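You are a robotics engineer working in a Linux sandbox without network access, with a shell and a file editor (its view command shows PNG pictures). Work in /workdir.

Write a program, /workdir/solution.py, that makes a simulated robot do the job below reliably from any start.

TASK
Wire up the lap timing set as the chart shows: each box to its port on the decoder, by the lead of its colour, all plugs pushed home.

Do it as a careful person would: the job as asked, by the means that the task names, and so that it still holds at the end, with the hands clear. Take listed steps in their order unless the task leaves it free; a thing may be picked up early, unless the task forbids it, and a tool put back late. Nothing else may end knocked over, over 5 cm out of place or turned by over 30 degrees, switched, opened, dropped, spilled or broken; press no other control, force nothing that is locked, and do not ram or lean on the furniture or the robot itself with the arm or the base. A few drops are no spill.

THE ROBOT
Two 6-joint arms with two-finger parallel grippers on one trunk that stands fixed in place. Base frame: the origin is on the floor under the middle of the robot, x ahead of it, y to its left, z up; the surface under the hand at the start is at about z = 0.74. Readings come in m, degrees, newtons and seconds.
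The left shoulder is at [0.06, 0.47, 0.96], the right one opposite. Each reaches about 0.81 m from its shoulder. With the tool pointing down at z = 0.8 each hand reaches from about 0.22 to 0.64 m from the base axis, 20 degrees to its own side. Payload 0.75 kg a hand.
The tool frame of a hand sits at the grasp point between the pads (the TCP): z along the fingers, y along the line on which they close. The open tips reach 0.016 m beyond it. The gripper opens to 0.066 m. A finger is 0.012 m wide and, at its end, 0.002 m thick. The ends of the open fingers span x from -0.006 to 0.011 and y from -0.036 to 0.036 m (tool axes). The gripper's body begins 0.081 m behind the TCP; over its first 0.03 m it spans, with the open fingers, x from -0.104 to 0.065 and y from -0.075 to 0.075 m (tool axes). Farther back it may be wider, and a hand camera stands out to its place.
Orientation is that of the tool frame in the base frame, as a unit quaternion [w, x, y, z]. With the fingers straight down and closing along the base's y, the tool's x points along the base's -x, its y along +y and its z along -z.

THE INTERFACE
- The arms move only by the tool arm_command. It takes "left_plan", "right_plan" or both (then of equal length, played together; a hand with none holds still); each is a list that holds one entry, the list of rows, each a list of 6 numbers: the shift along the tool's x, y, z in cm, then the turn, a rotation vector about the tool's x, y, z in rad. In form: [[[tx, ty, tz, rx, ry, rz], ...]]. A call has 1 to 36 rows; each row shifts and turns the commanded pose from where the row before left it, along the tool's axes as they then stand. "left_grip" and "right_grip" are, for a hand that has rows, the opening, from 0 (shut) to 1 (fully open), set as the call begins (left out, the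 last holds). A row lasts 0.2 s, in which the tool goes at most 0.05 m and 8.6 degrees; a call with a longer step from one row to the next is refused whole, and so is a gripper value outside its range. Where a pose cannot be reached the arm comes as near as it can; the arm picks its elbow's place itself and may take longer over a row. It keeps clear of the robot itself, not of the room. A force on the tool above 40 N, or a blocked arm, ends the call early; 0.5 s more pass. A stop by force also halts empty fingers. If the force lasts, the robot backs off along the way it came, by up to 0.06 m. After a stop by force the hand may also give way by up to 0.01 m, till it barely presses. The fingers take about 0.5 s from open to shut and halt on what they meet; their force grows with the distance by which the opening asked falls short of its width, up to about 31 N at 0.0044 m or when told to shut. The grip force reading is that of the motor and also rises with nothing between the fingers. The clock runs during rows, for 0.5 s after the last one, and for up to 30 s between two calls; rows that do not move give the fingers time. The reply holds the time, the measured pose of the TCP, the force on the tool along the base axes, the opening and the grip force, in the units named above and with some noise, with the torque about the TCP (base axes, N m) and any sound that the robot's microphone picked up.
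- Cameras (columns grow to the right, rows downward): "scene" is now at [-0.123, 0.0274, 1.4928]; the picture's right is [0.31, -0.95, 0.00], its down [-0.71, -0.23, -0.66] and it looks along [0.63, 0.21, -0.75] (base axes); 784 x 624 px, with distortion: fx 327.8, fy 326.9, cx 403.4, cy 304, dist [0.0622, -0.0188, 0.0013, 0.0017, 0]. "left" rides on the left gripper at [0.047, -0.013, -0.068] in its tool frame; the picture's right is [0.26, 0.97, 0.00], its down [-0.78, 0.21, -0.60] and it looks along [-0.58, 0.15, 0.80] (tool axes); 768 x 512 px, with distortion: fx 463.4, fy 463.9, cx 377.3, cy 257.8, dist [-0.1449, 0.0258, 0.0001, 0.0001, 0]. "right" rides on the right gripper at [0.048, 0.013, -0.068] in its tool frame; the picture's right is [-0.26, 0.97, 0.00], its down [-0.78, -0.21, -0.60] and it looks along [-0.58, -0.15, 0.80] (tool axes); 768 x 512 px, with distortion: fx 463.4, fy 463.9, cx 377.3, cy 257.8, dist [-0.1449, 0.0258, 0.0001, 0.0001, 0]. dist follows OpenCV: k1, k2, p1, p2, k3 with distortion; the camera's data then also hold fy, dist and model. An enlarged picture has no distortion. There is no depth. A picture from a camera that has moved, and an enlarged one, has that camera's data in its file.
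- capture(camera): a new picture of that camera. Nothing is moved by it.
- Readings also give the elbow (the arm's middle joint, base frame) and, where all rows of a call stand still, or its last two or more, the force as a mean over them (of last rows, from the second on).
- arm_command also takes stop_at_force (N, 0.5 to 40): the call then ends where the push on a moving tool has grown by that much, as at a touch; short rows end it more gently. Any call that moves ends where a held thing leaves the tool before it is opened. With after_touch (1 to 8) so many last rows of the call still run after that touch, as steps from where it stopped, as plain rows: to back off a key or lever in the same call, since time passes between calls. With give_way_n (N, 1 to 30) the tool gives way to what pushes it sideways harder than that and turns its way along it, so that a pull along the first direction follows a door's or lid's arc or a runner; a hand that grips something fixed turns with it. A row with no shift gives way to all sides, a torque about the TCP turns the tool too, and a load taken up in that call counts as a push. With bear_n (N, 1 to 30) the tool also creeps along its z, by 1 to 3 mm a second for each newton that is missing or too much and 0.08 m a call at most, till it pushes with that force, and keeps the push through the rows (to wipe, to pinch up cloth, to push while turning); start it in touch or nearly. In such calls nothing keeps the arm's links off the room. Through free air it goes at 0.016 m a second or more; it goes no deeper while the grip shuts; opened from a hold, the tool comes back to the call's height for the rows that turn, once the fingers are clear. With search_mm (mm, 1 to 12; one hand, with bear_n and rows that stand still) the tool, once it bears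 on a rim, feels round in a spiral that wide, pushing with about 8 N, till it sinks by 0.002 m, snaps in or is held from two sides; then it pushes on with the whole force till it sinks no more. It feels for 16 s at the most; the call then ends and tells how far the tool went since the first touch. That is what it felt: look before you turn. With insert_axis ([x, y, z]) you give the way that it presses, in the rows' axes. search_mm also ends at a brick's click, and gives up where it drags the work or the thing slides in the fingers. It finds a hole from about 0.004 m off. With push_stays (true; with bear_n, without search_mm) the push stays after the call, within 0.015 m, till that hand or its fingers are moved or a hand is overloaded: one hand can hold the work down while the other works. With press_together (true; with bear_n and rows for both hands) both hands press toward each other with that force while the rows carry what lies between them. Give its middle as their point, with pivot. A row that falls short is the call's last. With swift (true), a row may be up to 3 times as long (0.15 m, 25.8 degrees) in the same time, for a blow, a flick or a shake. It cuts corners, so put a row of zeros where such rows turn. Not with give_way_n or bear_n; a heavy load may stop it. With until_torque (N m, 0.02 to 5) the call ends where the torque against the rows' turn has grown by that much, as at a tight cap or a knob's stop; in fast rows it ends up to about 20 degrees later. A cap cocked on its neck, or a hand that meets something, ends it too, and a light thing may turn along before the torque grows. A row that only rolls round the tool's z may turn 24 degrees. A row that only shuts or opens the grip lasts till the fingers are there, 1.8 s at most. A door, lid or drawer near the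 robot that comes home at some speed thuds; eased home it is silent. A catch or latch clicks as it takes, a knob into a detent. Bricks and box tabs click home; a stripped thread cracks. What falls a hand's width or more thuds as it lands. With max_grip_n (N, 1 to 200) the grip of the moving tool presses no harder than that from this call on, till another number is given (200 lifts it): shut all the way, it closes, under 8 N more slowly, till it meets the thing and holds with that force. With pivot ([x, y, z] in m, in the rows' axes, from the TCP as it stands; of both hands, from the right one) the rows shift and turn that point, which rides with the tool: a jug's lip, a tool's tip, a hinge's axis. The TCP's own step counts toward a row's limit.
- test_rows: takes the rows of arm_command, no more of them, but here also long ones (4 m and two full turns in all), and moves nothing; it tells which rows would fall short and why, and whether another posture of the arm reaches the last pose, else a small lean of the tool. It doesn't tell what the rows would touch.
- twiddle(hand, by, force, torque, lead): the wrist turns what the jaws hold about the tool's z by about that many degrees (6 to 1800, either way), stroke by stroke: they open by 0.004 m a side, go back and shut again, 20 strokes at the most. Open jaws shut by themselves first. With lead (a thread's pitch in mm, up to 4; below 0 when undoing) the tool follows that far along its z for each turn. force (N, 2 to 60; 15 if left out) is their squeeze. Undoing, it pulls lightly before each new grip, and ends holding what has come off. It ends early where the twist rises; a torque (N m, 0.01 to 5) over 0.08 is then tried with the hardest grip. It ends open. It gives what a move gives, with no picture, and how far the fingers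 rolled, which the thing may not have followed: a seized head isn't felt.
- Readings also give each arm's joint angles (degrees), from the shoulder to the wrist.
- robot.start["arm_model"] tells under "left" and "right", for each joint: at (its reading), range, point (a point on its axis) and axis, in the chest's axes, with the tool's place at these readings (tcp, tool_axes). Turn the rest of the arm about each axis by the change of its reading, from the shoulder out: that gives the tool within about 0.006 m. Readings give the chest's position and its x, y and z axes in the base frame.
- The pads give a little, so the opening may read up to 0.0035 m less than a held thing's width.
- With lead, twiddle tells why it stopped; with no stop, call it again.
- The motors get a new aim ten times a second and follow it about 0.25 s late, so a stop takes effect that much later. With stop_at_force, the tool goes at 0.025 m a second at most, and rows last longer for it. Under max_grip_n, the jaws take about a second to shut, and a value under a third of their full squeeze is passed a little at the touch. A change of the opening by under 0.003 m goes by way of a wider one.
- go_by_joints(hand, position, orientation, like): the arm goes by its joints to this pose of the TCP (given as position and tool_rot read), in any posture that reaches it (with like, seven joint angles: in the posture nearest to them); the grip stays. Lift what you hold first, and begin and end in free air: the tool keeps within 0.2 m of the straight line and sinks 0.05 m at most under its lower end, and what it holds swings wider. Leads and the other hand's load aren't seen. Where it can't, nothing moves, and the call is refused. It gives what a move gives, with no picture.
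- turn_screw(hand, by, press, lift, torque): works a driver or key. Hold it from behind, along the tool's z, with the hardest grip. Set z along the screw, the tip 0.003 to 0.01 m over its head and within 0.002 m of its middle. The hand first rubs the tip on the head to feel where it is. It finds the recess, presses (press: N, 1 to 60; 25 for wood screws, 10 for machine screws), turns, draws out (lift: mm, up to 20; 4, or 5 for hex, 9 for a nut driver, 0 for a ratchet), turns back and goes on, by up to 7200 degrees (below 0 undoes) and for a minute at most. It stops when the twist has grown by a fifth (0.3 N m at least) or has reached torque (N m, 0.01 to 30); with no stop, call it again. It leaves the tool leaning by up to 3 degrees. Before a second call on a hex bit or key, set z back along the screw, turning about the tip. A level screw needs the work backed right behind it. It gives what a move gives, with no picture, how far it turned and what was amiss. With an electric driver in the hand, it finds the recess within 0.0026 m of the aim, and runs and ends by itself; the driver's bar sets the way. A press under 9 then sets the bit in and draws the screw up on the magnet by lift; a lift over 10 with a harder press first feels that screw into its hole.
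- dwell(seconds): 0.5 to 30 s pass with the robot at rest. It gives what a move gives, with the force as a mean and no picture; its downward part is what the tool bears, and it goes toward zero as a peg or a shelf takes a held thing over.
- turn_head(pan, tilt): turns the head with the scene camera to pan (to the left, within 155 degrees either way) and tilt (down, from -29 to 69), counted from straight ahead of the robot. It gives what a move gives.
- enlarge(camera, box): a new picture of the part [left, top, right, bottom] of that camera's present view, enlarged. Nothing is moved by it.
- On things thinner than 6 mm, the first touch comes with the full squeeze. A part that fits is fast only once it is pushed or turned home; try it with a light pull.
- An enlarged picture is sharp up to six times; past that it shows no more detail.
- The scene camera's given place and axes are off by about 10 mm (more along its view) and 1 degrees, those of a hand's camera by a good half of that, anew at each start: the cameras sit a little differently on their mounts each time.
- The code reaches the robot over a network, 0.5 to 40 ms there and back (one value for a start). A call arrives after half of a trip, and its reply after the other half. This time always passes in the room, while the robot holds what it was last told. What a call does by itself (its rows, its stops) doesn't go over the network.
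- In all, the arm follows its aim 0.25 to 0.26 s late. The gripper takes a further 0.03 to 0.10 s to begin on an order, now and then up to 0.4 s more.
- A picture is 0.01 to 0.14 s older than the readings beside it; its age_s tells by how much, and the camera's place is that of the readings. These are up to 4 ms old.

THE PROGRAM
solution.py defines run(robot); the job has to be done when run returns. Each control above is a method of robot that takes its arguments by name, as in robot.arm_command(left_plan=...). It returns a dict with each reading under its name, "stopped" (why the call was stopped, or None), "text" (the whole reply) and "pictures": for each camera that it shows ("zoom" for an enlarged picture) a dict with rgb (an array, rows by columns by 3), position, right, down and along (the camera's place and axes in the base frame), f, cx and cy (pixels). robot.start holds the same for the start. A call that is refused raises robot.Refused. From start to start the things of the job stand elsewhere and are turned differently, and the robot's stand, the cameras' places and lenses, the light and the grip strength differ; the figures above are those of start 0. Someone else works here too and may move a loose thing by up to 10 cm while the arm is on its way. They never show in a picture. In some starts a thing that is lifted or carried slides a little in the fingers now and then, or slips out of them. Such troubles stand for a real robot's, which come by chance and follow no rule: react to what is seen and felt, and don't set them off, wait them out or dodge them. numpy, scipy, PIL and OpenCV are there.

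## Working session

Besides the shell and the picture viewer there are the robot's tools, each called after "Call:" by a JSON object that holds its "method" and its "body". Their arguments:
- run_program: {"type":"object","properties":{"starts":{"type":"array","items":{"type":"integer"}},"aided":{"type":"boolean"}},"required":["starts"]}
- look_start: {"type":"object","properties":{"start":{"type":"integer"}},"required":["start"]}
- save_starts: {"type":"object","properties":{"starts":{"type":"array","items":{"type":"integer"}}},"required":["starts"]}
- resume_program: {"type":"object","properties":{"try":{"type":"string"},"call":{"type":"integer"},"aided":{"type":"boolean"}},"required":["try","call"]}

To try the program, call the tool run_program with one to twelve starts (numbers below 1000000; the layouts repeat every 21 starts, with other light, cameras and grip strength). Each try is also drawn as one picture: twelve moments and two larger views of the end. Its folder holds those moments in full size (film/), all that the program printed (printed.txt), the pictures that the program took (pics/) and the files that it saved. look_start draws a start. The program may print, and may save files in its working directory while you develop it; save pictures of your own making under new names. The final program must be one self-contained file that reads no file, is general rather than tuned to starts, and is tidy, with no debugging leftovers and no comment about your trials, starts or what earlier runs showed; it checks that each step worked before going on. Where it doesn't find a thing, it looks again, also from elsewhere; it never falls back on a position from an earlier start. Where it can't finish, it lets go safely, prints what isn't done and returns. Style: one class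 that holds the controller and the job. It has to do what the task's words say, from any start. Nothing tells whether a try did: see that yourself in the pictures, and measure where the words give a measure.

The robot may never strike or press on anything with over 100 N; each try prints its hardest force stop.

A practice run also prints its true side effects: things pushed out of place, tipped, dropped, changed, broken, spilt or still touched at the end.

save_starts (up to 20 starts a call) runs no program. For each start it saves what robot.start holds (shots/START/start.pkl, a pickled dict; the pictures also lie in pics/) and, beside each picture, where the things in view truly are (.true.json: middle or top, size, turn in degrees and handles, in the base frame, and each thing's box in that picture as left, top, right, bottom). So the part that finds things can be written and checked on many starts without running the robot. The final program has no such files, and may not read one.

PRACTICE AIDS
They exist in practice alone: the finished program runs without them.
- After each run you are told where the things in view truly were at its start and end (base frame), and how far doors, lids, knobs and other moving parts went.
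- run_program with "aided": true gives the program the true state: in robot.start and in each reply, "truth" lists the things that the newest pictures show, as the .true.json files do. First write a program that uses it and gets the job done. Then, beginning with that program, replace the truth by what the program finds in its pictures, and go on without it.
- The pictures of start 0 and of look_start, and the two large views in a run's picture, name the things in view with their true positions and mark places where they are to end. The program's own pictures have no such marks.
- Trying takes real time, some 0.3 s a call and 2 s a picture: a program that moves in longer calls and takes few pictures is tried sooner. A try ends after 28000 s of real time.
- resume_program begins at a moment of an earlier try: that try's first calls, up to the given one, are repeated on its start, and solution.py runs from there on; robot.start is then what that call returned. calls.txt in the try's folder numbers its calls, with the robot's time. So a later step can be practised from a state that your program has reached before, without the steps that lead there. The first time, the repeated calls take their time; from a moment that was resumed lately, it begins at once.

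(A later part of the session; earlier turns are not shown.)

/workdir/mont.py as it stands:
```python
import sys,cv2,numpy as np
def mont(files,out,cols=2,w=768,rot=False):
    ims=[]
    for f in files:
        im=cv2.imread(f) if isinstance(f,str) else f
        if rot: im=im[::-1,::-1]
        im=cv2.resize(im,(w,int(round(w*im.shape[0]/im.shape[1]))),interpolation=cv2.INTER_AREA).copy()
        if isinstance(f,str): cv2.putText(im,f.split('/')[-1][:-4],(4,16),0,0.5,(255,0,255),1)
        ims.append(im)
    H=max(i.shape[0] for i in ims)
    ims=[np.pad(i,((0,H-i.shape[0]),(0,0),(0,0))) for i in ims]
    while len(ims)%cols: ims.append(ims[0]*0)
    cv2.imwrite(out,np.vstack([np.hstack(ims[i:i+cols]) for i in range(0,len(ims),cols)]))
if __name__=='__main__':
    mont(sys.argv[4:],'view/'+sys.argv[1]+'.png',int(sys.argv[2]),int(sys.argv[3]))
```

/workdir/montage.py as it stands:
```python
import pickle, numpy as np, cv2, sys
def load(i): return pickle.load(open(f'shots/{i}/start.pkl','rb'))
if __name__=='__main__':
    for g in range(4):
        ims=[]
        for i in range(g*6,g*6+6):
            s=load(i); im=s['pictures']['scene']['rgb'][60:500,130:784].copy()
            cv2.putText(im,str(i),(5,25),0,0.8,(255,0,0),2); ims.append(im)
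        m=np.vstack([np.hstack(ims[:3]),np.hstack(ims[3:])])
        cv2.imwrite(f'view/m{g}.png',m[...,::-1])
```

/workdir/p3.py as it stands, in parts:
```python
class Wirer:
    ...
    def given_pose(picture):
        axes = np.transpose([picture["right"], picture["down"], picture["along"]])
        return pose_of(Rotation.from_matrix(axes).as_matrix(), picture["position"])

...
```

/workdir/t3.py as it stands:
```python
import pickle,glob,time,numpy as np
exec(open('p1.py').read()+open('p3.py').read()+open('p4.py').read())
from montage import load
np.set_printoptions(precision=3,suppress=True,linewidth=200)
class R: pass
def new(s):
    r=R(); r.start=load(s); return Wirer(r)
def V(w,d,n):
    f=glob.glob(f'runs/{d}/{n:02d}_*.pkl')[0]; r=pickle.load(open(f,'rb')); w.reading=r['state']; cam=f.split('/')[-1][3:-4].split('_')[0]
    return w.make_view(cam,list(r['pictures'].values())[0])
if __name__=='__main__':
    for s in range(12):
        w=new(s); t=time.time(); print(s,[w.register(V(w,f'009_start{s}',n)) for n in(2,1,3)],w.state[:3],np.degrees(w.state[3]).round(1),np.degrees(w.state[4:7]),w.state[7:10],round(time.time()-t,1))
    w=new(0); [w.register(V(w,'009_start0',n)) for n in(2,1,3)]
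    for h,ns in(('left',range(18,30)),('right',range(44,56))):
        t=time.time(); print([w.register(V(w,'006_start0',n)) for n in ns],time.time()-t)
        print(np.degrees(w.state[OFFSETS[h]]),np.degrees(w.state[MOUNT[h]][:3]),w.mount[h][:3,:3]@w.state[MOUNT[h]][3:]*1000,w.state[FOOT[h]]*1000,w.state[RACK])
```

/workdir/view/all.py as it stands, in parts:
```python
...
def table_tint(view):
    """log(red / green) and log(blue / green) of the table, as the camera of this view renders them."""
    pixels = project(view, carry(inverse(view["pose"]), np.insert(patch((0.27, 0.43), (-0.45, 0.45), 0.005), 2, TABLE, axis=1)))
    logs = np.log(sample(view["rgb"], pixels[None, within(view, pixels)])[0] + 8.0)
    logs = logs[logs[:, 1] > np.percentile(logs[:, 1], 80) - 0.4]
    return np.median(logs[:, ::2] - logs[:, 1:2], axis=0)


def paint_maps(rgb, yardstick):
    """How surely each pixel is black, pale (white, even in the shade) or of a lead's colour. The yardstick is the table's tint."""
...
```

Call:
{"method": "run_program", "body": {"starts": [122,123,124,125,126,127,128,129,130,131,132,133], "aided": false}}

```text
start 122: the program ran to its end; ended at 627 s after 504 calls; force stops 1, the hardest at 40 N; side effects: none; picture: runs/029_start122/film.png
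truly, at the start (base frame, m): yellow lead middle [0.31, 0.124, 0.743]; yellow plug middle [0.406, 0.205, 0.747], turned -65.0 degrees; yellow plug middle [0.434, 0.148, 0.747], turned -65.0 degrees; red lead middle [0.307, 0.38, 0.743]; red plug middle [0.423, 0.373, 0.747], turned -109.0 degrees; red plug middle [0.402, 0.313, 0.747], turned -109.0 degrees; blue lead middle [0.272, -0.206, 0.743]; blue plug middle [0.337, -0.112, 0.746], turned -52.0 degrees; blue plug middle [0.378, -0.16, 0.746], turned -52.0 degrees; green lead middle [0.331, -0.327, 0.744]; green plug middle [0.45, -0.286, 0.747], turned -80.0 degrees; green plug middle [0.436, -0.328, 0.747], turned -74.0 degrees; white lead middle [0.271, 0.053, 0.744]; white plug middle [0.385, 0.087, 0.747], turned -89.0 degrees; white plug middle [0.386, 0.023, 0.747], turned -89.0 degrees
truly, at the end (base frame, m): yellow lead middle [0.366, 0.225, 0.759]; yellow plug middle [0.475, 0.37, 0.785], turned -90.0 degrees; yellow plug middle [0.474, 0.1, 0.785], turned -90.0 degrees; red lead middle [0.363, 0.157, 0.761]; red plug middle [0.465, 0.235, 0.785], turned -90.0 degrees; red plug middle [0.465, 0.05, 0.785], turned -90.0 degrees; blue lead middle [0.362, -0.111, 0.757]; blue plug middle [0.464, 0.0, 0.785], turned -90.0 degrees; blue plug middle [0.464, -0.215, 0.785], turned -90.0 degrees; green lead middle [0.373, -0.196, 0.757]; green plug middle [0.467, -0.05, 0.785], turned -90.0 degrees; green plug middle [0.466, -0.318, 0.785], turned -90.0 degrees; white lead middle [0.374, -0.244, 0.761]; white plug middle [0.467, -0.1, 0.785], turned -89.0 degrees; white plug middle [0.467, -0.402, 0.785], turned -91.0 degrees
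white lead, decoder end: the plug does not sit well in the fingers

start 123: the program ran to its end; ended at 605 s after 492 calls; force stops 0; side effects: none; picture: runs/029_start123/film.png
truly, at the start (base frame, m): yellow lead middle [0.274, 0.07, 0.742]; yellow plug middle [0.385, 0.13, 0.747], turned -76.0 degrees; yellow plug middle [0.4, 0.068, 0.747], turned -76.0 degrees; red lead middle [0.343, 0.289, 0.743]; red plug middle [0.455, 0.32, 0.747], turned -91.0 degrees; red plug middle [0.454, 0.256, 0.747], turned -91.0 degrees; blue lead middle [0.288, -0.192, 0.743]; blue plug middle [0.399, -0.158, 0.746], turned -89.0 degrees; blue plug middle [0.4, -0.222, 0.746], turned -89.0 degrees; green lead middle [0.343, -0.337, 0.743]; green plug middle [0.461, -0.346, 0.747], turned -110.0 degrees; green plug middle [0.439, -0.406, 0.747], turned -110.0 degrees; white lead middle [0.355, -0.028, 0.743]; white plug middle [0.476, 0.003, 0.747], turned -109.0 degrees; white plug middle [0.455, -0.058, 0.747], turned -109.0 degrees
truly, at the end (base frame, m): yellow lead middle [0.417, 0.185, 0.761]; yellow plug middle [0.525, 0.32, 0.785], turned -90.0 degrees; yellow plug middle [0.525, 0.05, 0.785], turned -90.0 degrees; red lead middle [0.437, 0.113, 0.769]; red plug middle [0.515, 0.0, 0.785], turned -90.0 degrees; red plug middle [0.515, 0.185, 0.785], turned -89.0 degrees; blue lead middle [0.411, -0.157, 0.758]; blue plug middle [0.514, -0.05, 0.785], turned -90.0 degrees; blue plug middle [0.514, -0.264, 0.785], turned -92.0 degrees; green lead middle [0.418, -0.236, 0.757]; green plug middle [0.516, -0.1, 0.785], turned -90.0 degrees; green plug middle [0.517, -0.368, 0.785], turned -90.0 degrees; white lead middle [0.424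, -0.302, 0.76]; white plug middle [0.517, -0.15, 0.785], turned -90.0 degrees; white plug middle [0.517, -0.452, 0.785], turned -91.0 degrees

start 124: the program ran to its end; ended at 608 s after 479 calls; force stops 0; side effects: none; picture: runs/029_start124/film.png
truly, at the start (base frame, m): yellow lead middle [0.297, 0.11, 0.744]; yellow plug middle [0.405, 0.176, 0.747], turned -73.0 degrees; yellow plug middle [0.424, 0.114, 0.747], turned -74.0 degrees; red lead middle [0.317, 0.294, 0.743]; red plug middle [0.433, 0.285, 0.747], turned -110.0 degrees; red plug middle [0.41, 0.225, 0.747], turned -110.0 degrees; blue lead middle [0.264, -0.228, 0.743]; blue plug middle [0.347, -0.148, 0.746], turned -60.0 degrees; blue plug middle [0.378, -0.203, 0.746], turned -68.0 degrees; green lead middle [0.282, -0.369, 0.743]; green plug middle [0.393, -0.322, 0.747], turned -84.0 degrees; green plug middle [0.399, -0.388, 0.747], turned -86.0 degrees; white lead middle [0.284, -0.015, 0.743]; white plug middle [0.395, 0.026, 0.747], turned -86.0 degrees; white plug middle [0.4, -0.038, 0.747], turned -86.0 degrees
truly, at the end (base frame, m): yellow lead middle [0.366, 0.228, 0.761]; yellow plug middle [0.475, 0.37, 0.785], turned -89.0 degrees; yellow plug middle [0.475, 0.1, 0.785], turned -90.0 degrees; red lead middle [0.368, 0.169, 0.759]; red plug middle [0.465, 0.235, 0.786], turned -89.0 degrees; red plug middle [0.465, 0.05, 0.785], turned -90.0 degrees; blue lead middle [0.361, -0.111, 0.757]; blue plug middle [0.464, -0.001, 0.785], turned -88.0 degrees; blue plug middle [0.464, -0.214, 0.785], turned -91.0 degrees; green lead middle [0.369, -0.188, 0.757]; green plug middle [0.467, -0.05, 0.785], turned -90.0 degrees; green plug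 middle [0.467, -0.318, 0.785], turned -91.0 degrees; white lead middle [0.373, -0.249, 0.761]; white plug middle [0.467, -0.1, 0.785], turned -89.0 degrees; white plug middle [0.467, -0.402, 0.785], turned -91.0 degrees
white lead, decoder end: the plug does not sit well in the fingers

start 125: the program ran to its end; ended at 610 s after 500 calls; force stops 1, the hardest at 40 N; side effects: none; picture: runs/029_start125/film.png
truly, at the start (base frame, m): yellow lead middle [0.278, 0.153, 0.744]; yellow plug middle [0.398, 0.207, 0.747], turned -75.0 degrees; yellow plug middle [0.402, 0.136, 0.747], turned -84.0 degrees; red lead middle [0.287, 0.264, 0.743]; red plug middle [0.397, 0.304, 0.747], turned -88.0 degrees; red plug middle [0.398, 0.235, 0.747], turned -81.0 degrees; blue lead middle [0.301, -0.114, 0.743]; blue plug middle [0.414, -0.08, 0.746], turned -91.0 degrees; blue plug middle [0.413, -0.144, 0.746], turned -92.0 degrees; green lead middle [0.261, -0.345, 0.743]; green plug middle [0.379, -0.347, 0.747], turned -107.0 degrees; green plug middle [0.361, -0.408, 0.747], turned -107.0 degrees; white lead middle [0.304, 0.035, 0.744]; white plug middle [0.41, 0.082, 0.747], turned -85.0 degrees; white plug middle [0.424, 0.018, 0.747], turned -82.0 degrees
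truly, at the end (base frame, m): yellow lead middle [0.365, 0.229, 0.759]; yellow plug middle [0.475, 0.37, 0.785], turned -90.0 degrees; yellow plug middle [0.475, 0.1, 0.785], turned -90.0 degrees; red lead middle [0.37, 0.174, 0.759]; red plug middle [0.465, 0.235, 0.785], turned -90.0 degrees; red plug middle [0.465, 0.05, 0.785], turned -90.0 degrees; blue lead middle [0.361, -0.109, 0.757]; blue plug middle [0.464, 0.0, 0.785], turned -89.0 degrees; blue plug middle [0.464, -0.215, 0.785], turned -90.0 degrees; green lead middle [0.369, -0.188, 0.757]; green plug middle [0.467, -0.05, 0.785], turned -89.0 degrees; green plug middle [0.467, -0.318, 0.785], turned -91.0 degrees; white lead middle [0.373, -0.25, 0.761]; white plug middle [0.467, -0.1, 0.785], turned -89.0 degrees; white plug middle [0.467, -0.402, 0.785], turned -91.0 degrees
yellow lead, decoder end: the left arm: stopped in row 10 (left hand): the held thing left the tool; the commanded pose is now the measured one
yellow lead, box end: the plug does not sit well in the fingers

start 126: the program ran to its end; ended at 1558 s after 1095 calls; force stops 0; side effects: none; picture: runs/029_start126/film.png
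truly, at the start (base frame, m): yellow lead middle [0.354, 0.204, 0.743]; yellow plug middle [0.48, 0.197, 0.747], turned -108.0 degrees; yellow plug middle [0.46, 0.136, 0.747], turned -108.0 degrees; red lead middle [0.273, 0.373, 0.742]; red plug middle [0.376, 0.428, 0.747], turned -78.0 degrees; red plug middle [0.389, 0.366, 0.747], turned -78.0 degrees; blue lead middle [0.282, -0.127, 0.743]; blue plug middle [0.383, -0.069, 0.746], turned -76.0 degrees; blue plug middle [0.399, -0.131, 0.746], turned -77.0 degrees; green lead middle [0.342, -0.228, 0.743]; green plug middle [0.449, -0.177, 0.747], turned -79.0 degrees; green plug middle [0.46, -0.239, 0.747], turned -80.0 degrees; white lead middle [0.344, 0.011, 0.743]; white plug middle [0.444, 0.075, 0.747], turned -73.0 degrees; white plug middle [0.462, 0.014, 0.747], turned -73.0 degrees
truly, at the end (base frame, m): yellow lead middle [0.416, 0.283, 0.762]; yellow plug middle [0.525, 0.42, 0.785], turned -90.0 degrees; yellow plug middle [0.525, 0.15, 0.785], turned -90.0 degrees; red lead middle [0.408, 0.193, 0.759]; red plug middle [0.515, 0.285, 0.785], turned -90.0 degrees; red plug middle [0.515, 0.1, 0.785], turned -90.0 degrees; blue lead middle [0.41, -0.054, 0.76]; blue plug middle [0.514, 0.05, 0.785], turned -89.0 degrees; blue plug middle [0.514, -0.165, 0.786], turned -90.0 degrees; green lead middle [0.417, -0.135, 0.762]; green plug middle [0.517, 0.0, 0.785], turned -90.0 degrees; green plug middle [0.517, -0.268, 0.785], turned -90.0 degrees; white lead middle [0.344, 0.011, 0.743]; white plug middle [0.444, 0.075, 0.747], turned -73.0 degrees; white plug middle [0.462, 0.014, 0.747], turned -73.0 degrees
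white lead, box end: the plug is not where it was seen
white lead, box end: the plug is not where it was seen
white lead, box end: its cable is not to be seen
white lead, decoder end: the plug is not where it was seen
white lead, decoder end: the plug is not where it was seen
white lead, decoder end: its cable is not to be seen
white lead, box end: the plug is not where it was seen
white lead, box end: the plug is not where it was seen
white lead, box end: its cable is not to be seen
white lead, decoder end: the plug is not where it was seen
white lead, decoder end: the plug is not where it was seen
white lead, decoder end: its cable is not to be seen
white lead, box end: the plug is not where it was seen
white lead, box end: the plug is not where it was seen
white lead, box end: its cable is not to be seen
white lead, decoder end: the plug is not where it was seen
white lead, decoder end: the plug is not where it was seen
white lead, decoder end: its cable is not to be seen
white lead, box end: the plug is not where it was seen
white lead, box end: the plug is not where it was seen
white lead, box end: its cable is not to be seen
white lead, decoder end: the plug is not where it was seen
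white lead, decoder end: the plug is not where it was seen
white lead, decoder end: its cable is not to be seen
white lead, box end: the plug is not where it was seen
white lead, box end: the plug is not where it was seen
white lead, box end: its cable is not to be seen
white lead, decoder end: the plug is not where it was seen
white lead, decoder end: the plug is not where it was seen
white lead, decoder end: its cable is not to be seen
white lead, box end: the plug is not where it was seen
white lead, box end: the plug is not where it was seen
white lead, box end: its cable is not to be seen
white lead, decoder end: the plug is not where it was seen
white lead, decoder end: the plug is not where it was seen
white lead, decoder end: its cable is not to be seen
white lead, box end: the plug is not where it was seen
white lead, box end: the plug is not where it was seen
white lead, decoder end: the plug is not where it was seen
white lead, decoder end: the plug is not where it was seen
yellow lead, box end: the left arm: stopped in row 10 (left hand): the held thing left the tool; the commanded pose is now the measured one
Not done: the white lead is not plugged home in the box.
Not done: the white lead is not plugged home in the decoder.

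start 127: the program ran to its end; ended at 681 s after 525 calls; force stops 0; side effects: none; picture: runs/029_start127/film.png
truly, at the start (base frame, m): yellow lead middle [0.338, 0.115, 0.743]; yellow plug middle [0.434, 0.197, 0.747], turned -64.0 degrees; yellow plug middle [0.462, 0.139, 0.747], turned -64.0 degrees; red lead middle [0.341, 0.308, 0.743]; red plug middle [0.439, 0.372, 0.747], turned -73.0 degrees; red plug middle [0.457, 0.311, 0.747], turned -73.0 degrees; blue lead middle [0.347, -0.282, 0.743]; blue plug middle [0.448, -0.236, 0.746], turned -72.0 degrees; blue plug middle [0.467, -0.297, 0.746], turned -72.0 degrees; green lead middle [0.254, -0.375, 0.74]; green plug middle [0.37, -0.359, 0.747], turned -97.0 degrees; green plug middle [0.363, -0.42, 0.747], turned -97.0 degrees; white lead middle [0.342, -0.128, 0.743]; white plug middle [0.449, -0.078, 0.747], turned -81.0 degrees; white plug middle [0.46, -0.141, 0.747], turned -81.0 degrees
truly, at the end (base frame, m): yellow lead middle [0.416, 0.174, 0.762]; yellow plug middle [0.525, 0.32, 0.785], turned -90.0 degrees; yellow plug middle [0.525, 0.05, 0.785], turned -90.0 degrees; red lead middle [0.413, 0.107, 0.764]; red plug middle [0.515, 0.185, 0.785], turned -90.0 degrees; red plug middle [0.515, 0.0, 0.785], turned -91.0 degrees; blue lead middle [0.415, -0.173, 0.757]; blue plug middle [0.514, -0.05, 0.785], turned -90.0 degrees; blue plug middle [0.514, -0.265, 0.785], turned -89.0 degrees; green lead middle [0.491, -0.258, 0.807]; green plug middle [0.517, -0.368, 0.785], turned 90.0 degrees; green plug middle [0.516, -0.1, 0.785], turned -90.0 degrees; white lead middle [0.425, -0.299, 0.757]; white plug middle [0.517, -0.15, 0.785], turned -89.0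 degrees; white plug middle [0.517, -0.452, 0.785], turned -90.0 degrees
green lead, decoder end: the plug does not sit well in the fingers
green lead, box end: the plug lies out of the right hand's reach

start 128: the program ran to its end; ended at 637 s after 512 calls; force stops 1, the hardest at 40 N; side effects: none; picture: runs/029_start128/film.png
truly, at the start (base frame, m): yellow lead middle [0.265, 0.171, 0.742]; yellow plug middle [0.377, 0.229, 0.747], turned -77.0 degrees; yellow plug middle [0.391, 0.167, 0.747], turned -77.0 degrees; red lead middle [0.356, 0.44, 0.743]; red plug middle [0.47, 0.418, 0.747], turned -117.0 degrees; red plug middle [0.441, 0.361, 0.747], turned -117.0 degrees; blue lead middle [0.354, -0.2, 0.743]; blue plug middle [0.432, -0.114, 0.746], turned -59.0 degrees; blue plug middle [0.466, -0.169, 0.746], turned -59.0 degrees; green lead middle [0.302, -0.362, 0.743]; green plug middle [0.395, -0.288, 0.747], turned -67.0 degrees; green plug middle [0.42, -0.347, 0.747], turned -67.0 degrees; white lead middle [0.348, 0.02, 0.743]; white plug middle [0.451, 0.077, 0.747], turned -77.0 degrees; white plug middle [0.466, 0.015, 0.747], turned -77.0 degrees
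truly, at the end (base frame, m): yellow lead middle [0.418, 0.282, 0.758]; yellow plug middle [0.525, 0.42, 0.785], turned -90.0 degrees; yellow plug middle [0.525, 0.15, 0.785], turned -90.0 degrees; red lead middle [0.408, 0.202, 0.765]; red plug middle [0.515, 0.1, 0.785], turned 91.0 degrees; red plug middle [0.515, 0.285, 0.785], turned 91.0 degrees; blue lead middle [0.411, -0.058, 0.757]; blue plug middle [0.514, 0.05, 0.785], turned -90.0 degrees; blue plug middle [0.514, -0.165, 0.785], turned -91.0 degrees; green lead middle [0.418, -0.132, 0.757]; green plug middle [0.517, 0.0, 0.785], turned -90.0 degrees; green plug middle [0.517, -0.268, 0.785], turned -90.0 degrees; white lead middle [0.424, -0.199, 0.76]; white plug middle [0.517, -0.05, 0.785], turned -90.0 degrees; white plug middle [0.517, -0.352, 0.785], turned -91.0 degrees

start 129: the program ran to its end; ended at 720 s after 537 calls; force stops 0; side effects: none; picture: runs/029_start129/film.png
truly, at the start (base frame, m): yellow lead middle [0.27, 0.228, 0.743]; yellow plug middle [0.389, 0.271, 0.747], turned -85.0 degrees; yellow plug middle [0.395, 0.207, 0.747], turned -85.0 degrees; red lead middle [0.318, 0.409, 0.743]; red plug middle [0.431, 0.382, 0.747], turned -120.0 degrees; red plug middle [0.4, 0.327, 0.747], turned -120.0 degrees; blue lead middle [0.288, -0.056, 0.743]; blue plug middle [0.399, -0.088, 0.747], turned -122.0 degrees; blue plug middle [0.366, -0.141, 0.746], turned -120.0 degrees; green lead middle [0.309, -0.32, 0.743]; green plug middle [0.427, -0.307, 0.747], turned -99.0 degrees; green plug middle [0.416, -0.37, 0.747], turned -99.0 degrees; white lead middle [0.295, -0.029, 0.744]; white plug middle [0.384, 0.054, 0.747], turned -60.0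 degrees; white plug middle [0.41, -0.004, 0.747], turned -67.0 degrees
truly, at the end (base frame, m): yellow lead middle [0.368, 0.282, 0.758]; yellow plug middle [0.475, 0.42, 0.785], turned -89.0 degrees; yellow plug middle [0.475, 0.15, 0.785], turned -90.0 degrees; red lead middle [0.358, 0.194, 0.758]; red plug middle [0.465, 0.285, 0.785], turned -89.0 degrees; red plug middle [0.465, 0.1, 0.785], turned -90.0 degrees; blue lead middle [0.371, -0.078, 0.757]; blue plug middle [0.464, 0.049, 0.785], turned -89.0 degrees; blue plug middle [0.464, -0.165, 0.785], turned -90.0 degrees; green lead middle [0.403, -0.149, 0.772]; green plug middle [0.467, -0.268, 0.785], turned -90.0 degrees; green plug middle [0.467, 0.0, 0.785], turned -90.0 degrees; white lead middle [0.374, -0.203, 0.76]; white plug middle [0.467, -0.05, 0.785], turned -89.0 degrees; white plug middle [0.467, -0.352, 0.785], turned -91.0 degrees
red lead, decoder end: the left arm: stopped in row 8 (left hand): the held thing left the tool; the commanded pose is now the measured one
green lead, box end: the plug is not where it was seen
green lead, box end: the plug is not where it was seen

start 130: the program ran to its end; ended at 692 s after 545 calls; force stops 1, the hardest at 40 N; side effects: none; picture: runs/029_start130/film.png
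truly, at the start (base frame, m): yellow lead middle [0.283, 0.255, 0.743]; yellow plug middle [0.408, 0.235, 0.747], turned -115.0 degrees; yellow plug middle [0.382, 0.176, 0.747], turned -114.0 degrees; red lead middle [0.305, 0.374, 0.744]; red plug middle [0.422, 0.377, 0.747], turned -104.0 degrees; red plug middle [0.405, 0.314, 0.747], turned -105.0 degrees; blue lead middle [0.276, -0.072, 0.742]; blue plug middle [0.386, -0.035, 0.746], turned -87.0 degrees; blue plug middle [0.389, -0.099, 0.746], turned -87.0 degrees; green lead middle [0.291, -0.332, 0.743]; green plug middle [0.389, -0.266, 0.747], turned -72.0 degrees; green plug middle [0.409, -0.327, 0.747], turned -72.0 degrees; white lead middle [0.324, 0.122, 0.743]; white plug middle [0.446, 0.105, 0.747], turned -121.0 degrees; white plug middle [0.413, 0.051, 0.747], turned -121.0 degrees
truly, at the end (base frame, m): yellow lead middle [0.417, 0.284, 0.76]; yellow plug middle [0.525, 0.42, 0.785], turned -90.0 degrees; yellow plug middle [0.524, 0.15, 0.785], turned -90.0 degrees; red lead middle [0.41, 0.196, 0.76]; red plug middle [0.515, 0.285, 0.785], turned -90.0 degrees; red plug middle [0.515, 0.1, 0.786], turned -90.0 degrees; blue lead middle [0.411, -0.059, 0.757]; blue plug middle [0.514, 0.049, 0.785], turned -90.0 degrees; blue plug middle [0.514, -0.165, 0.785], turned -91.0 degrees; green lead middle [0.418, -0.133, 0.758]; green plug middle [0.516, -0.001, 0.785], turned -88.0 degrees; green plug middle [0.517, -0.268, 0.785], turned -90.0 degrees; white lead middle [0.422, -0.202, 0.763]; white plug middle [0.517, -0.05, 0.785], turned -89.0 degrees; white plug middle [0.517, -0.352, 0.785], turned -91.0 degrees

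start 131: the program ran to its end; ended at 594 s after 469 calls; force stops 0; side effects: none; picture: runs/029_start131/film.png
truly, at the start (base frame, m): yellow lead middle [0.32, 0.056, 0.743]; yellow plug middle [0.423, 0.129, 0.747], turned -70.0 degrees; yellow plug middle [0.444, 0.073, 0.747], turned -65.0 degrees; red lead middle [0.337, 0.223, 0.743]; red plug middle [0.446, 0.264, 0.747], turned -85.0 degrees; red plug middle [0.451, 0.2, 0.747], turned -85.0 degrees; blue lead middle [0.319, -0.168, 0.743]; blue plug middle [0.431, -0.2, 0.746], turned -122.0 degrees; blue plug middle [0.397, -0.254, 0.746], turned -122.0 degrees; green lead middle [0.258, -0.435, 0.741]; green plug middle [0.345, -0.355, 0.747], turned -63.0 degrees; green plug middle [0.374, -0.411, 0.747], turned -63.0 degrees; white lead middle [0.32, 0.0, 0.745]; white plug middle [0.438, 0.019, 0.747], turned -92.0 degrees; white plug middle [0.43, -0.041, 0.747], turned -97.0 degrees
truly, at the end (base frame, m): yellow lead middle [0.418, 0.179, 0.758]; yellow plug middle [0.525, 0.32, 0.785], turned -89.0 degrees; yellow plug middle [0.525, 0.05, 0.785], turned -90.0 degrees; red lead middle [0.407, 0.099, 0.758]; red plug middle [0.515, 0.185, 0.786], turned -89.0 degrees; red plug middle [0.515, 0.001, 0.785], turned -91.0 degrees; blue lead middle [0.411, -0.161, 0.758]; blue plug middle [0.514, -0.051, 0.785], turned -88.0 degrees; blue plug middle [0.514, -0.265, 0.785], turned -90.0 degrees; green lead middle [0.421, -0.239, 0.757]; green plug middle [0.517, -0.1, 0.785], turned -90.0 degrees; green plug middle [0.517, -0.368, 0.785], turned -90.0 degrees; white lead middle [0.421, -0.298, 0.762]; white plug middle [0.517, -0.15, 0.785], turned -89.0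 degrees; white plug middle [0.517, -0.452, 0.785], turned -91.0 degrees

start 132: the program ran to its end; ended at 578 s after 455 calls; force stops 0; side effects: none; picture: runs/029_start132/film.png
truly, at the start (base frame, m): yellow lead middle [0.313, 0.174, 0.744]; yellow plug middle [0.427, 0.225, 0.747], turned -79.0 degrees; yellow plug middle [0.442, 0.166, 0.747], turned -84.0 degrees; red lead middle [0.314, 0.389, 0.743]; red plug middle [0.43, 0.384, 0.747], turned -108.0 degrees; red plug middle [0.41, 0.324, 0.747], turned -108.0 degrees; blue lead middle [0.347, -0.046, 0.743]; blue plug middle [0.461, -0.027, 0.746], turned -96.0 degrees; blue plug middle [0.454, -0.09, 0.746], turned -96.0 degrees; green lead middle [0.356, -0.253, 0.743]; green plug middle [0.453, -0.185, 0.747], turned -70.0 degrees; green plug middle [0.475, -0.245, 0.747], turned -70.0 degrees; white lead middle [0.336, 0.136, 0.743]; white plug middle [0.455, 0.103, 0.747], turned -121.0 degrees; white plug middle [0.406, 0.044, 0.747], turned -122.0 degrees
truly, at the end (base frame, m): yellow lead middle [0.417, 0.282, 0.76]; yellow plug middle [0.525, 0.42, 0.785], turned -90.0 degrees; yellow plug middle [0.525, 0.15, 0.785], turned -90.0 degrees; red lead middle [0.407, 0.198, 0.759]; red plug middle [0.515, 0.285, 0.785], turned -89.0 degrees; red plug middle [0.515, 0.1, 0.785], turned -91.0 degrees; blue lead middle [0.411, -0.057, 0.757]; blue plug middle [0.514, 0.049, 0.786], turned -89.0 degrees; blue plug middle [0.514, -0.165, 0.785], turned -91.0 degrees; green lead middle [0.42, -0.14, 0.76]; green plug middle [0.517, 0.0, 0.785], turned -89.0 degrees; green plug middle [0.517, -0.268, 0.785], turned -90.0 degrees; white lead middle [0.422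, -0.197, 0.763]; white plug middle [0.517, -0.051, 0.785], turned -89.0 degrees; white plug middle [0.517, -0.352, 0.785], turned -91.0 degrees
green lead, box end: the right arm: stopped in row 9 (right hand): the held thing left the tool; the commanded pose is now the measured one

start 133: the program ran to its end; ended at 786 s after 609 calls; force stops 3, the hardest at 40 N; side effects: none; picture: runs/029_start133/film.png
truly, at the start (base frame, m): yellow lead middle [0.333, 0.065, 0.744]; yellow plug middle [0.445, 0.123, 0.747], turned -73.0 degrees; yellow plug middle [0.461, 0.061, 0.747], turned -81.0 degrees; red lead middle [0.373, 0.335, 0.743]; red plug middle [0.483, 0.298, 0.747], turned -125.0 degrees; red plug middle [0.446, 0.246, 0.747], turned -125.0 degrees; blue lead middle [0.338, -0.231, 0.743]; blue plug middle [0.436, -0.167, 0.746], turned -73.0 degrees; blue plug middle [0.454, -0.229, 0.746], turned -73.0 degrees; green lead middle [0.364, -0.375, 0.743]; green plug middle [0.476, -0.414, 0.747], turned -125.0 degrees; green plug middle [0.44, -0.467, 0.747], turned -125.0 degrees; white lead middle [0.367, -0.039, 0.743]; white plug middle [0.477, 0.006, 0.747], turned -84.0 degrees; white plug middle [0.484, -0.058, 0.747], turned -84.0 degrees
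truly, at the end (base frame, m): yellow lead middle [0.416, 0.183, 0.762]; yellow plug middle [0.525, 0.32, 0.785], turned -90.0 degrees; yellow plug middle [0.525, 0.05, 0.785], turned -90.0 degrees; red lead middle [0.407, 0.094, 0.761]; red plug middle [0.515, 0.185, 0.785], turned -90.0 degrees; red plug middle [0.514, 0.0, 0.785], turned -91.0 degrees; blue lead middle [0.411, -0.158, 0.758]; blue plug middle [0.514, -0.05, 0.786], turned -89.0 degrees; blue plug middle [0.514, -0.265, 0.785], turned -91.0 degrees; green lead middle [0.416, -0.233, 0.76]; green plug middle [0.517, -0.1, 0.785], turned -89.0 degrees; green plug middle [0.517, -0.368, 0.785], turned -90.0 degrees; white lead middle [0.431, -0.285, 0.765]; white plug middle [0.517, -0.15, 0.785], turned -90.0 degrees; white plug middle [0.517, -0.452, 0.785], turned -90.0 degrees
blue lead, decoder end: the right arm: fell short of its way
blue lead, decoder end: a cable hangs on the plug
green lead, box end: the right arm: stopped in row 12 (right hand): the force on the tool passed its limit at 40 N (the readings are from after the stop); the commanded pose is now the measured one
```

```bash
cd /workdir; d=runs/029_start126; ls $d; ls $d/pics | head -70 | tr '\n' ' '; ls $d/pics | wc -l; sed -n 44,60p $d/calls.txt | cut -c1-200; cat $(ls $d/pics/*.json | head -1) | head -c 900
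```

```text
calls.txt
film
film.png
pics
printed.txt
solution.py
000_left.json 000_left.png 000_right.json 000_right.png 000_scene.json 000_scene.png 010_scene.json 010_scene.png 011_zoom.json 011_zoom.png 012_zoom.json 012_zoom.png 013_zoom.json 013_zoom.png 015_left.json 015_left.png 018_left.json 018_left.png 020_left.json 020_left.png 023_left.json 023_left.png 025_left.json 025_left.png 028_left.json 028_left.png 030_left.json 030_left.png 032_left.json 032_left.png 035_left.json 035_left.png 040_right.json 040_right.png 042_right.json 042_right.png 044_right.json 044_right.png 047_right.json 047_right.png 049_right.json 049_right.png 051_right.json 051_right.png 054_right.json 054_right.png 056_right.json 056_right.png 060_zoom.json 060_zoom.png 061_zoom.json 061_zoom.png 062_zoom.json 062_zoom.png 065_right.json 065_right.png 067_right.json 067_right.png 074_right.json 074_right.png 084_zoom.json 084_zoom.png 085_zoom.json 085_zoom.png 086_zoom.json 086_zoom.png 089_right.json 089_right.png 091_right.json 091_right.png 854
44 64.4 s arm_command
45 64.5 s capture
46 66.1 s arm_command
47 66.1 s capture
48 68.9 s arm_command
49 69.6 s go_by_joints
50 69.7 s enlarge
51 70.1 s enlarge
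52 70.4 s enlarge
53 76.6 s arm_command
54 76.6 s capture
55 78.2 s arm_command
56 78.2 s capture
57 79.6 s arm_command
58 80.6 s arm_command
59 81.5 s arm_command
60 82.8 s arm_command
{"position": [0.2535, 0.1736, 1.1542], "right": [-0.2546, 0.967, 0.0068], "down": [0.7798, 0.2011, 0.5929], "along": [0.5719, 0.1563, -0.8052], "f": 463.4, "cx": 377.3, "cy": 257.8, "fy": 463.9, "dist": [-0.1449, 0.0258, 0.0001, 0.0001, 0], "model": "radial", "age_s": 0.112}
```

```bash
cd /workdir && d=runs/029_start126; ls $d/pics | grep png | sed -n 24,60p | tr '\n' ' '; python3 mont.py a 2 700 $d/pics/060_zoom.png $d/pics/065_right.png $d/pics/089_right.png $d/pics/015_left.png
```

```text
056_right.png 060_zoom.png 061_zoom.png 062_zoom.png 065_right.png 067_right.png 074_right.png 084_zoom.png 085_zoom.png 086_zoom.png 089_right.png 091_right.png 097_right.png 1000_zoom.png 1001_zoom.png 1003_left.png 1005_left.png 1012_left.png 1018_zoom.png 1019_zoom.png 1020_zoom.png 1022_left.png 1024_left.png 1029_left.png 1031_left.png 1062_left.png 1064_left.png 1066_left.png 1068_left.png 1070_left.png 1072_left.png 1076_right.png 1078_right.png 1080_right.png 1082_right.png 1086_left.png 1088_left.png 
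```

View /workdir/view/a.png

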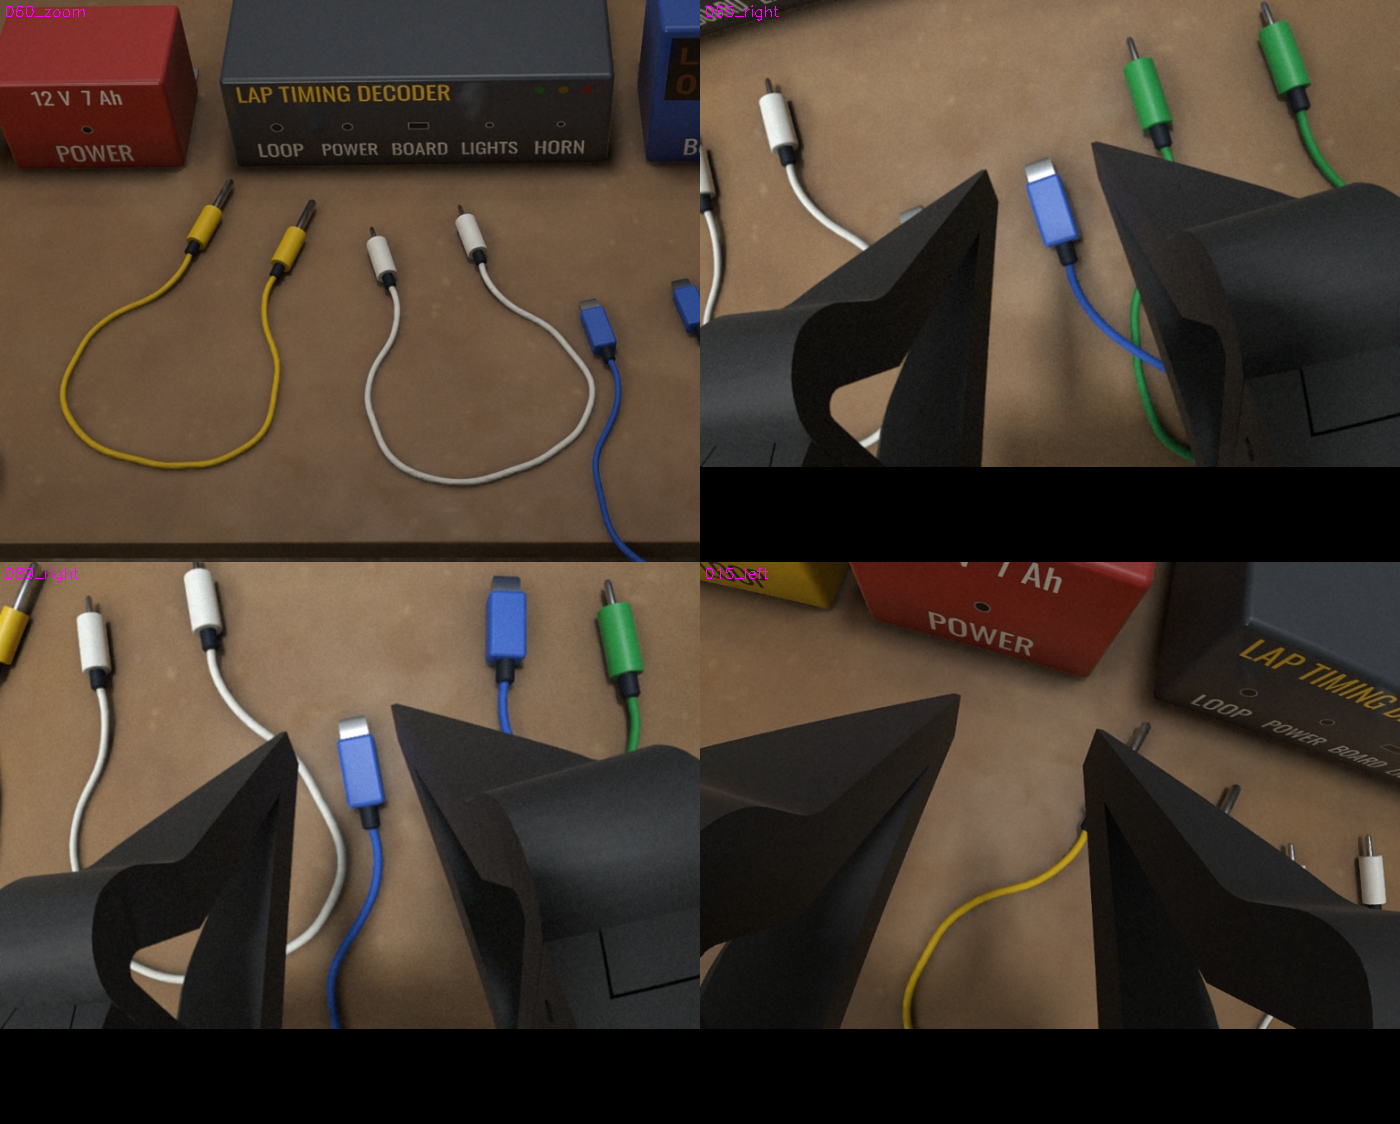

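```bash
cd /workdir && cat > k39.py <<'E'
from t3 import *
import json,sys
def pic(d,name):
    m=json.load(open(f'{d}/pics/{name}.json')); m['rgb']=np.ascontiguousarray(cv2.imread(f'{d}/pics/{name}.png')[...,::-1]); m['pose']=Wirer.given_pose(m); return m
def first(d,cam):
    return sorted((f.split('/')[-1][:-4] for f in glob.glob(f'{d}/pics/*_{cam}.png')),key=lambda s:int(s.split('_')[0]))[1]
if __name__=='__main__':
    d='runs/029_start126'
    for cam in('left','right'):
        print(cam,first(d,cam),table_tint(pic(d,first(d,cam))))
    t=table_tint(pic(d,first(d,'right')))
    v=pic(d,'089_right'); L=np.log(v['rgb']+8.)
    for nm,(x,y) in dict(white=(102,85),white2=(220,40),table=(400,60),table2=(170,200),green=(680,80),blue=(395,230),yellow=(10,90)).items():
        l=L[y-3:y+4,x-3:x+4].mean((0,1)); print(nm,np.exp(l)-8,l[::2]-l[1]-t, l[::2]-l[1])
    M=paint_maps(v['rgb'],t); print({k:float(m[85,102]) for k,m in M.items()})
    cv2.imwrite('view/b.png',np.hstack([cv2.imread(f"{d}/pics/{first(d,'right')}.png"),cv2.cvtColor((M['pale']*255).astype(np.uint8),8)]))
E
python3 k39.py
```

```text
left 015_left [ 0.214 -0.265]
right 040_right [ 0.019 -0.057]
white [208.431 211.872 207.652] [-0.035  0.038] [-0.016 -0.019]
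white2 [229.368 233.632 230.945] [-0.037  0.046] [-0.018 -0.011]
table [150.813 124.61   96.479] [ 0.161 -0.181] [ 0.18  -0.238]
table2 [143.203 115.338  88.505] [ 0.184 -0.188] [ 0.204 -0.245]
green [ 77.963 159.702 101.161] [-0.688 -0.372] [-0.668 -0.429]
blue [111.393 140.618 214.25 ] [-0.238  0.46 ] [-0.219  0.402]
yellow [133.585 102.542  12.564] [ 0.228 -1.625] [ 0.248 -1.682]
{'black': 0.0, 'yellow': 0.0, 'red': 0.0, 'blue': 0.0, 'green': 0.0, 'pale': 0.0, 'white': 0.0}
```

```bash
cd /workdir && d=runs/029_start126; python3 mont.py a 4 380 $d/pics/0{40,42,44,47,49,51,54,56}_right.png
```

```text
(no output)
```

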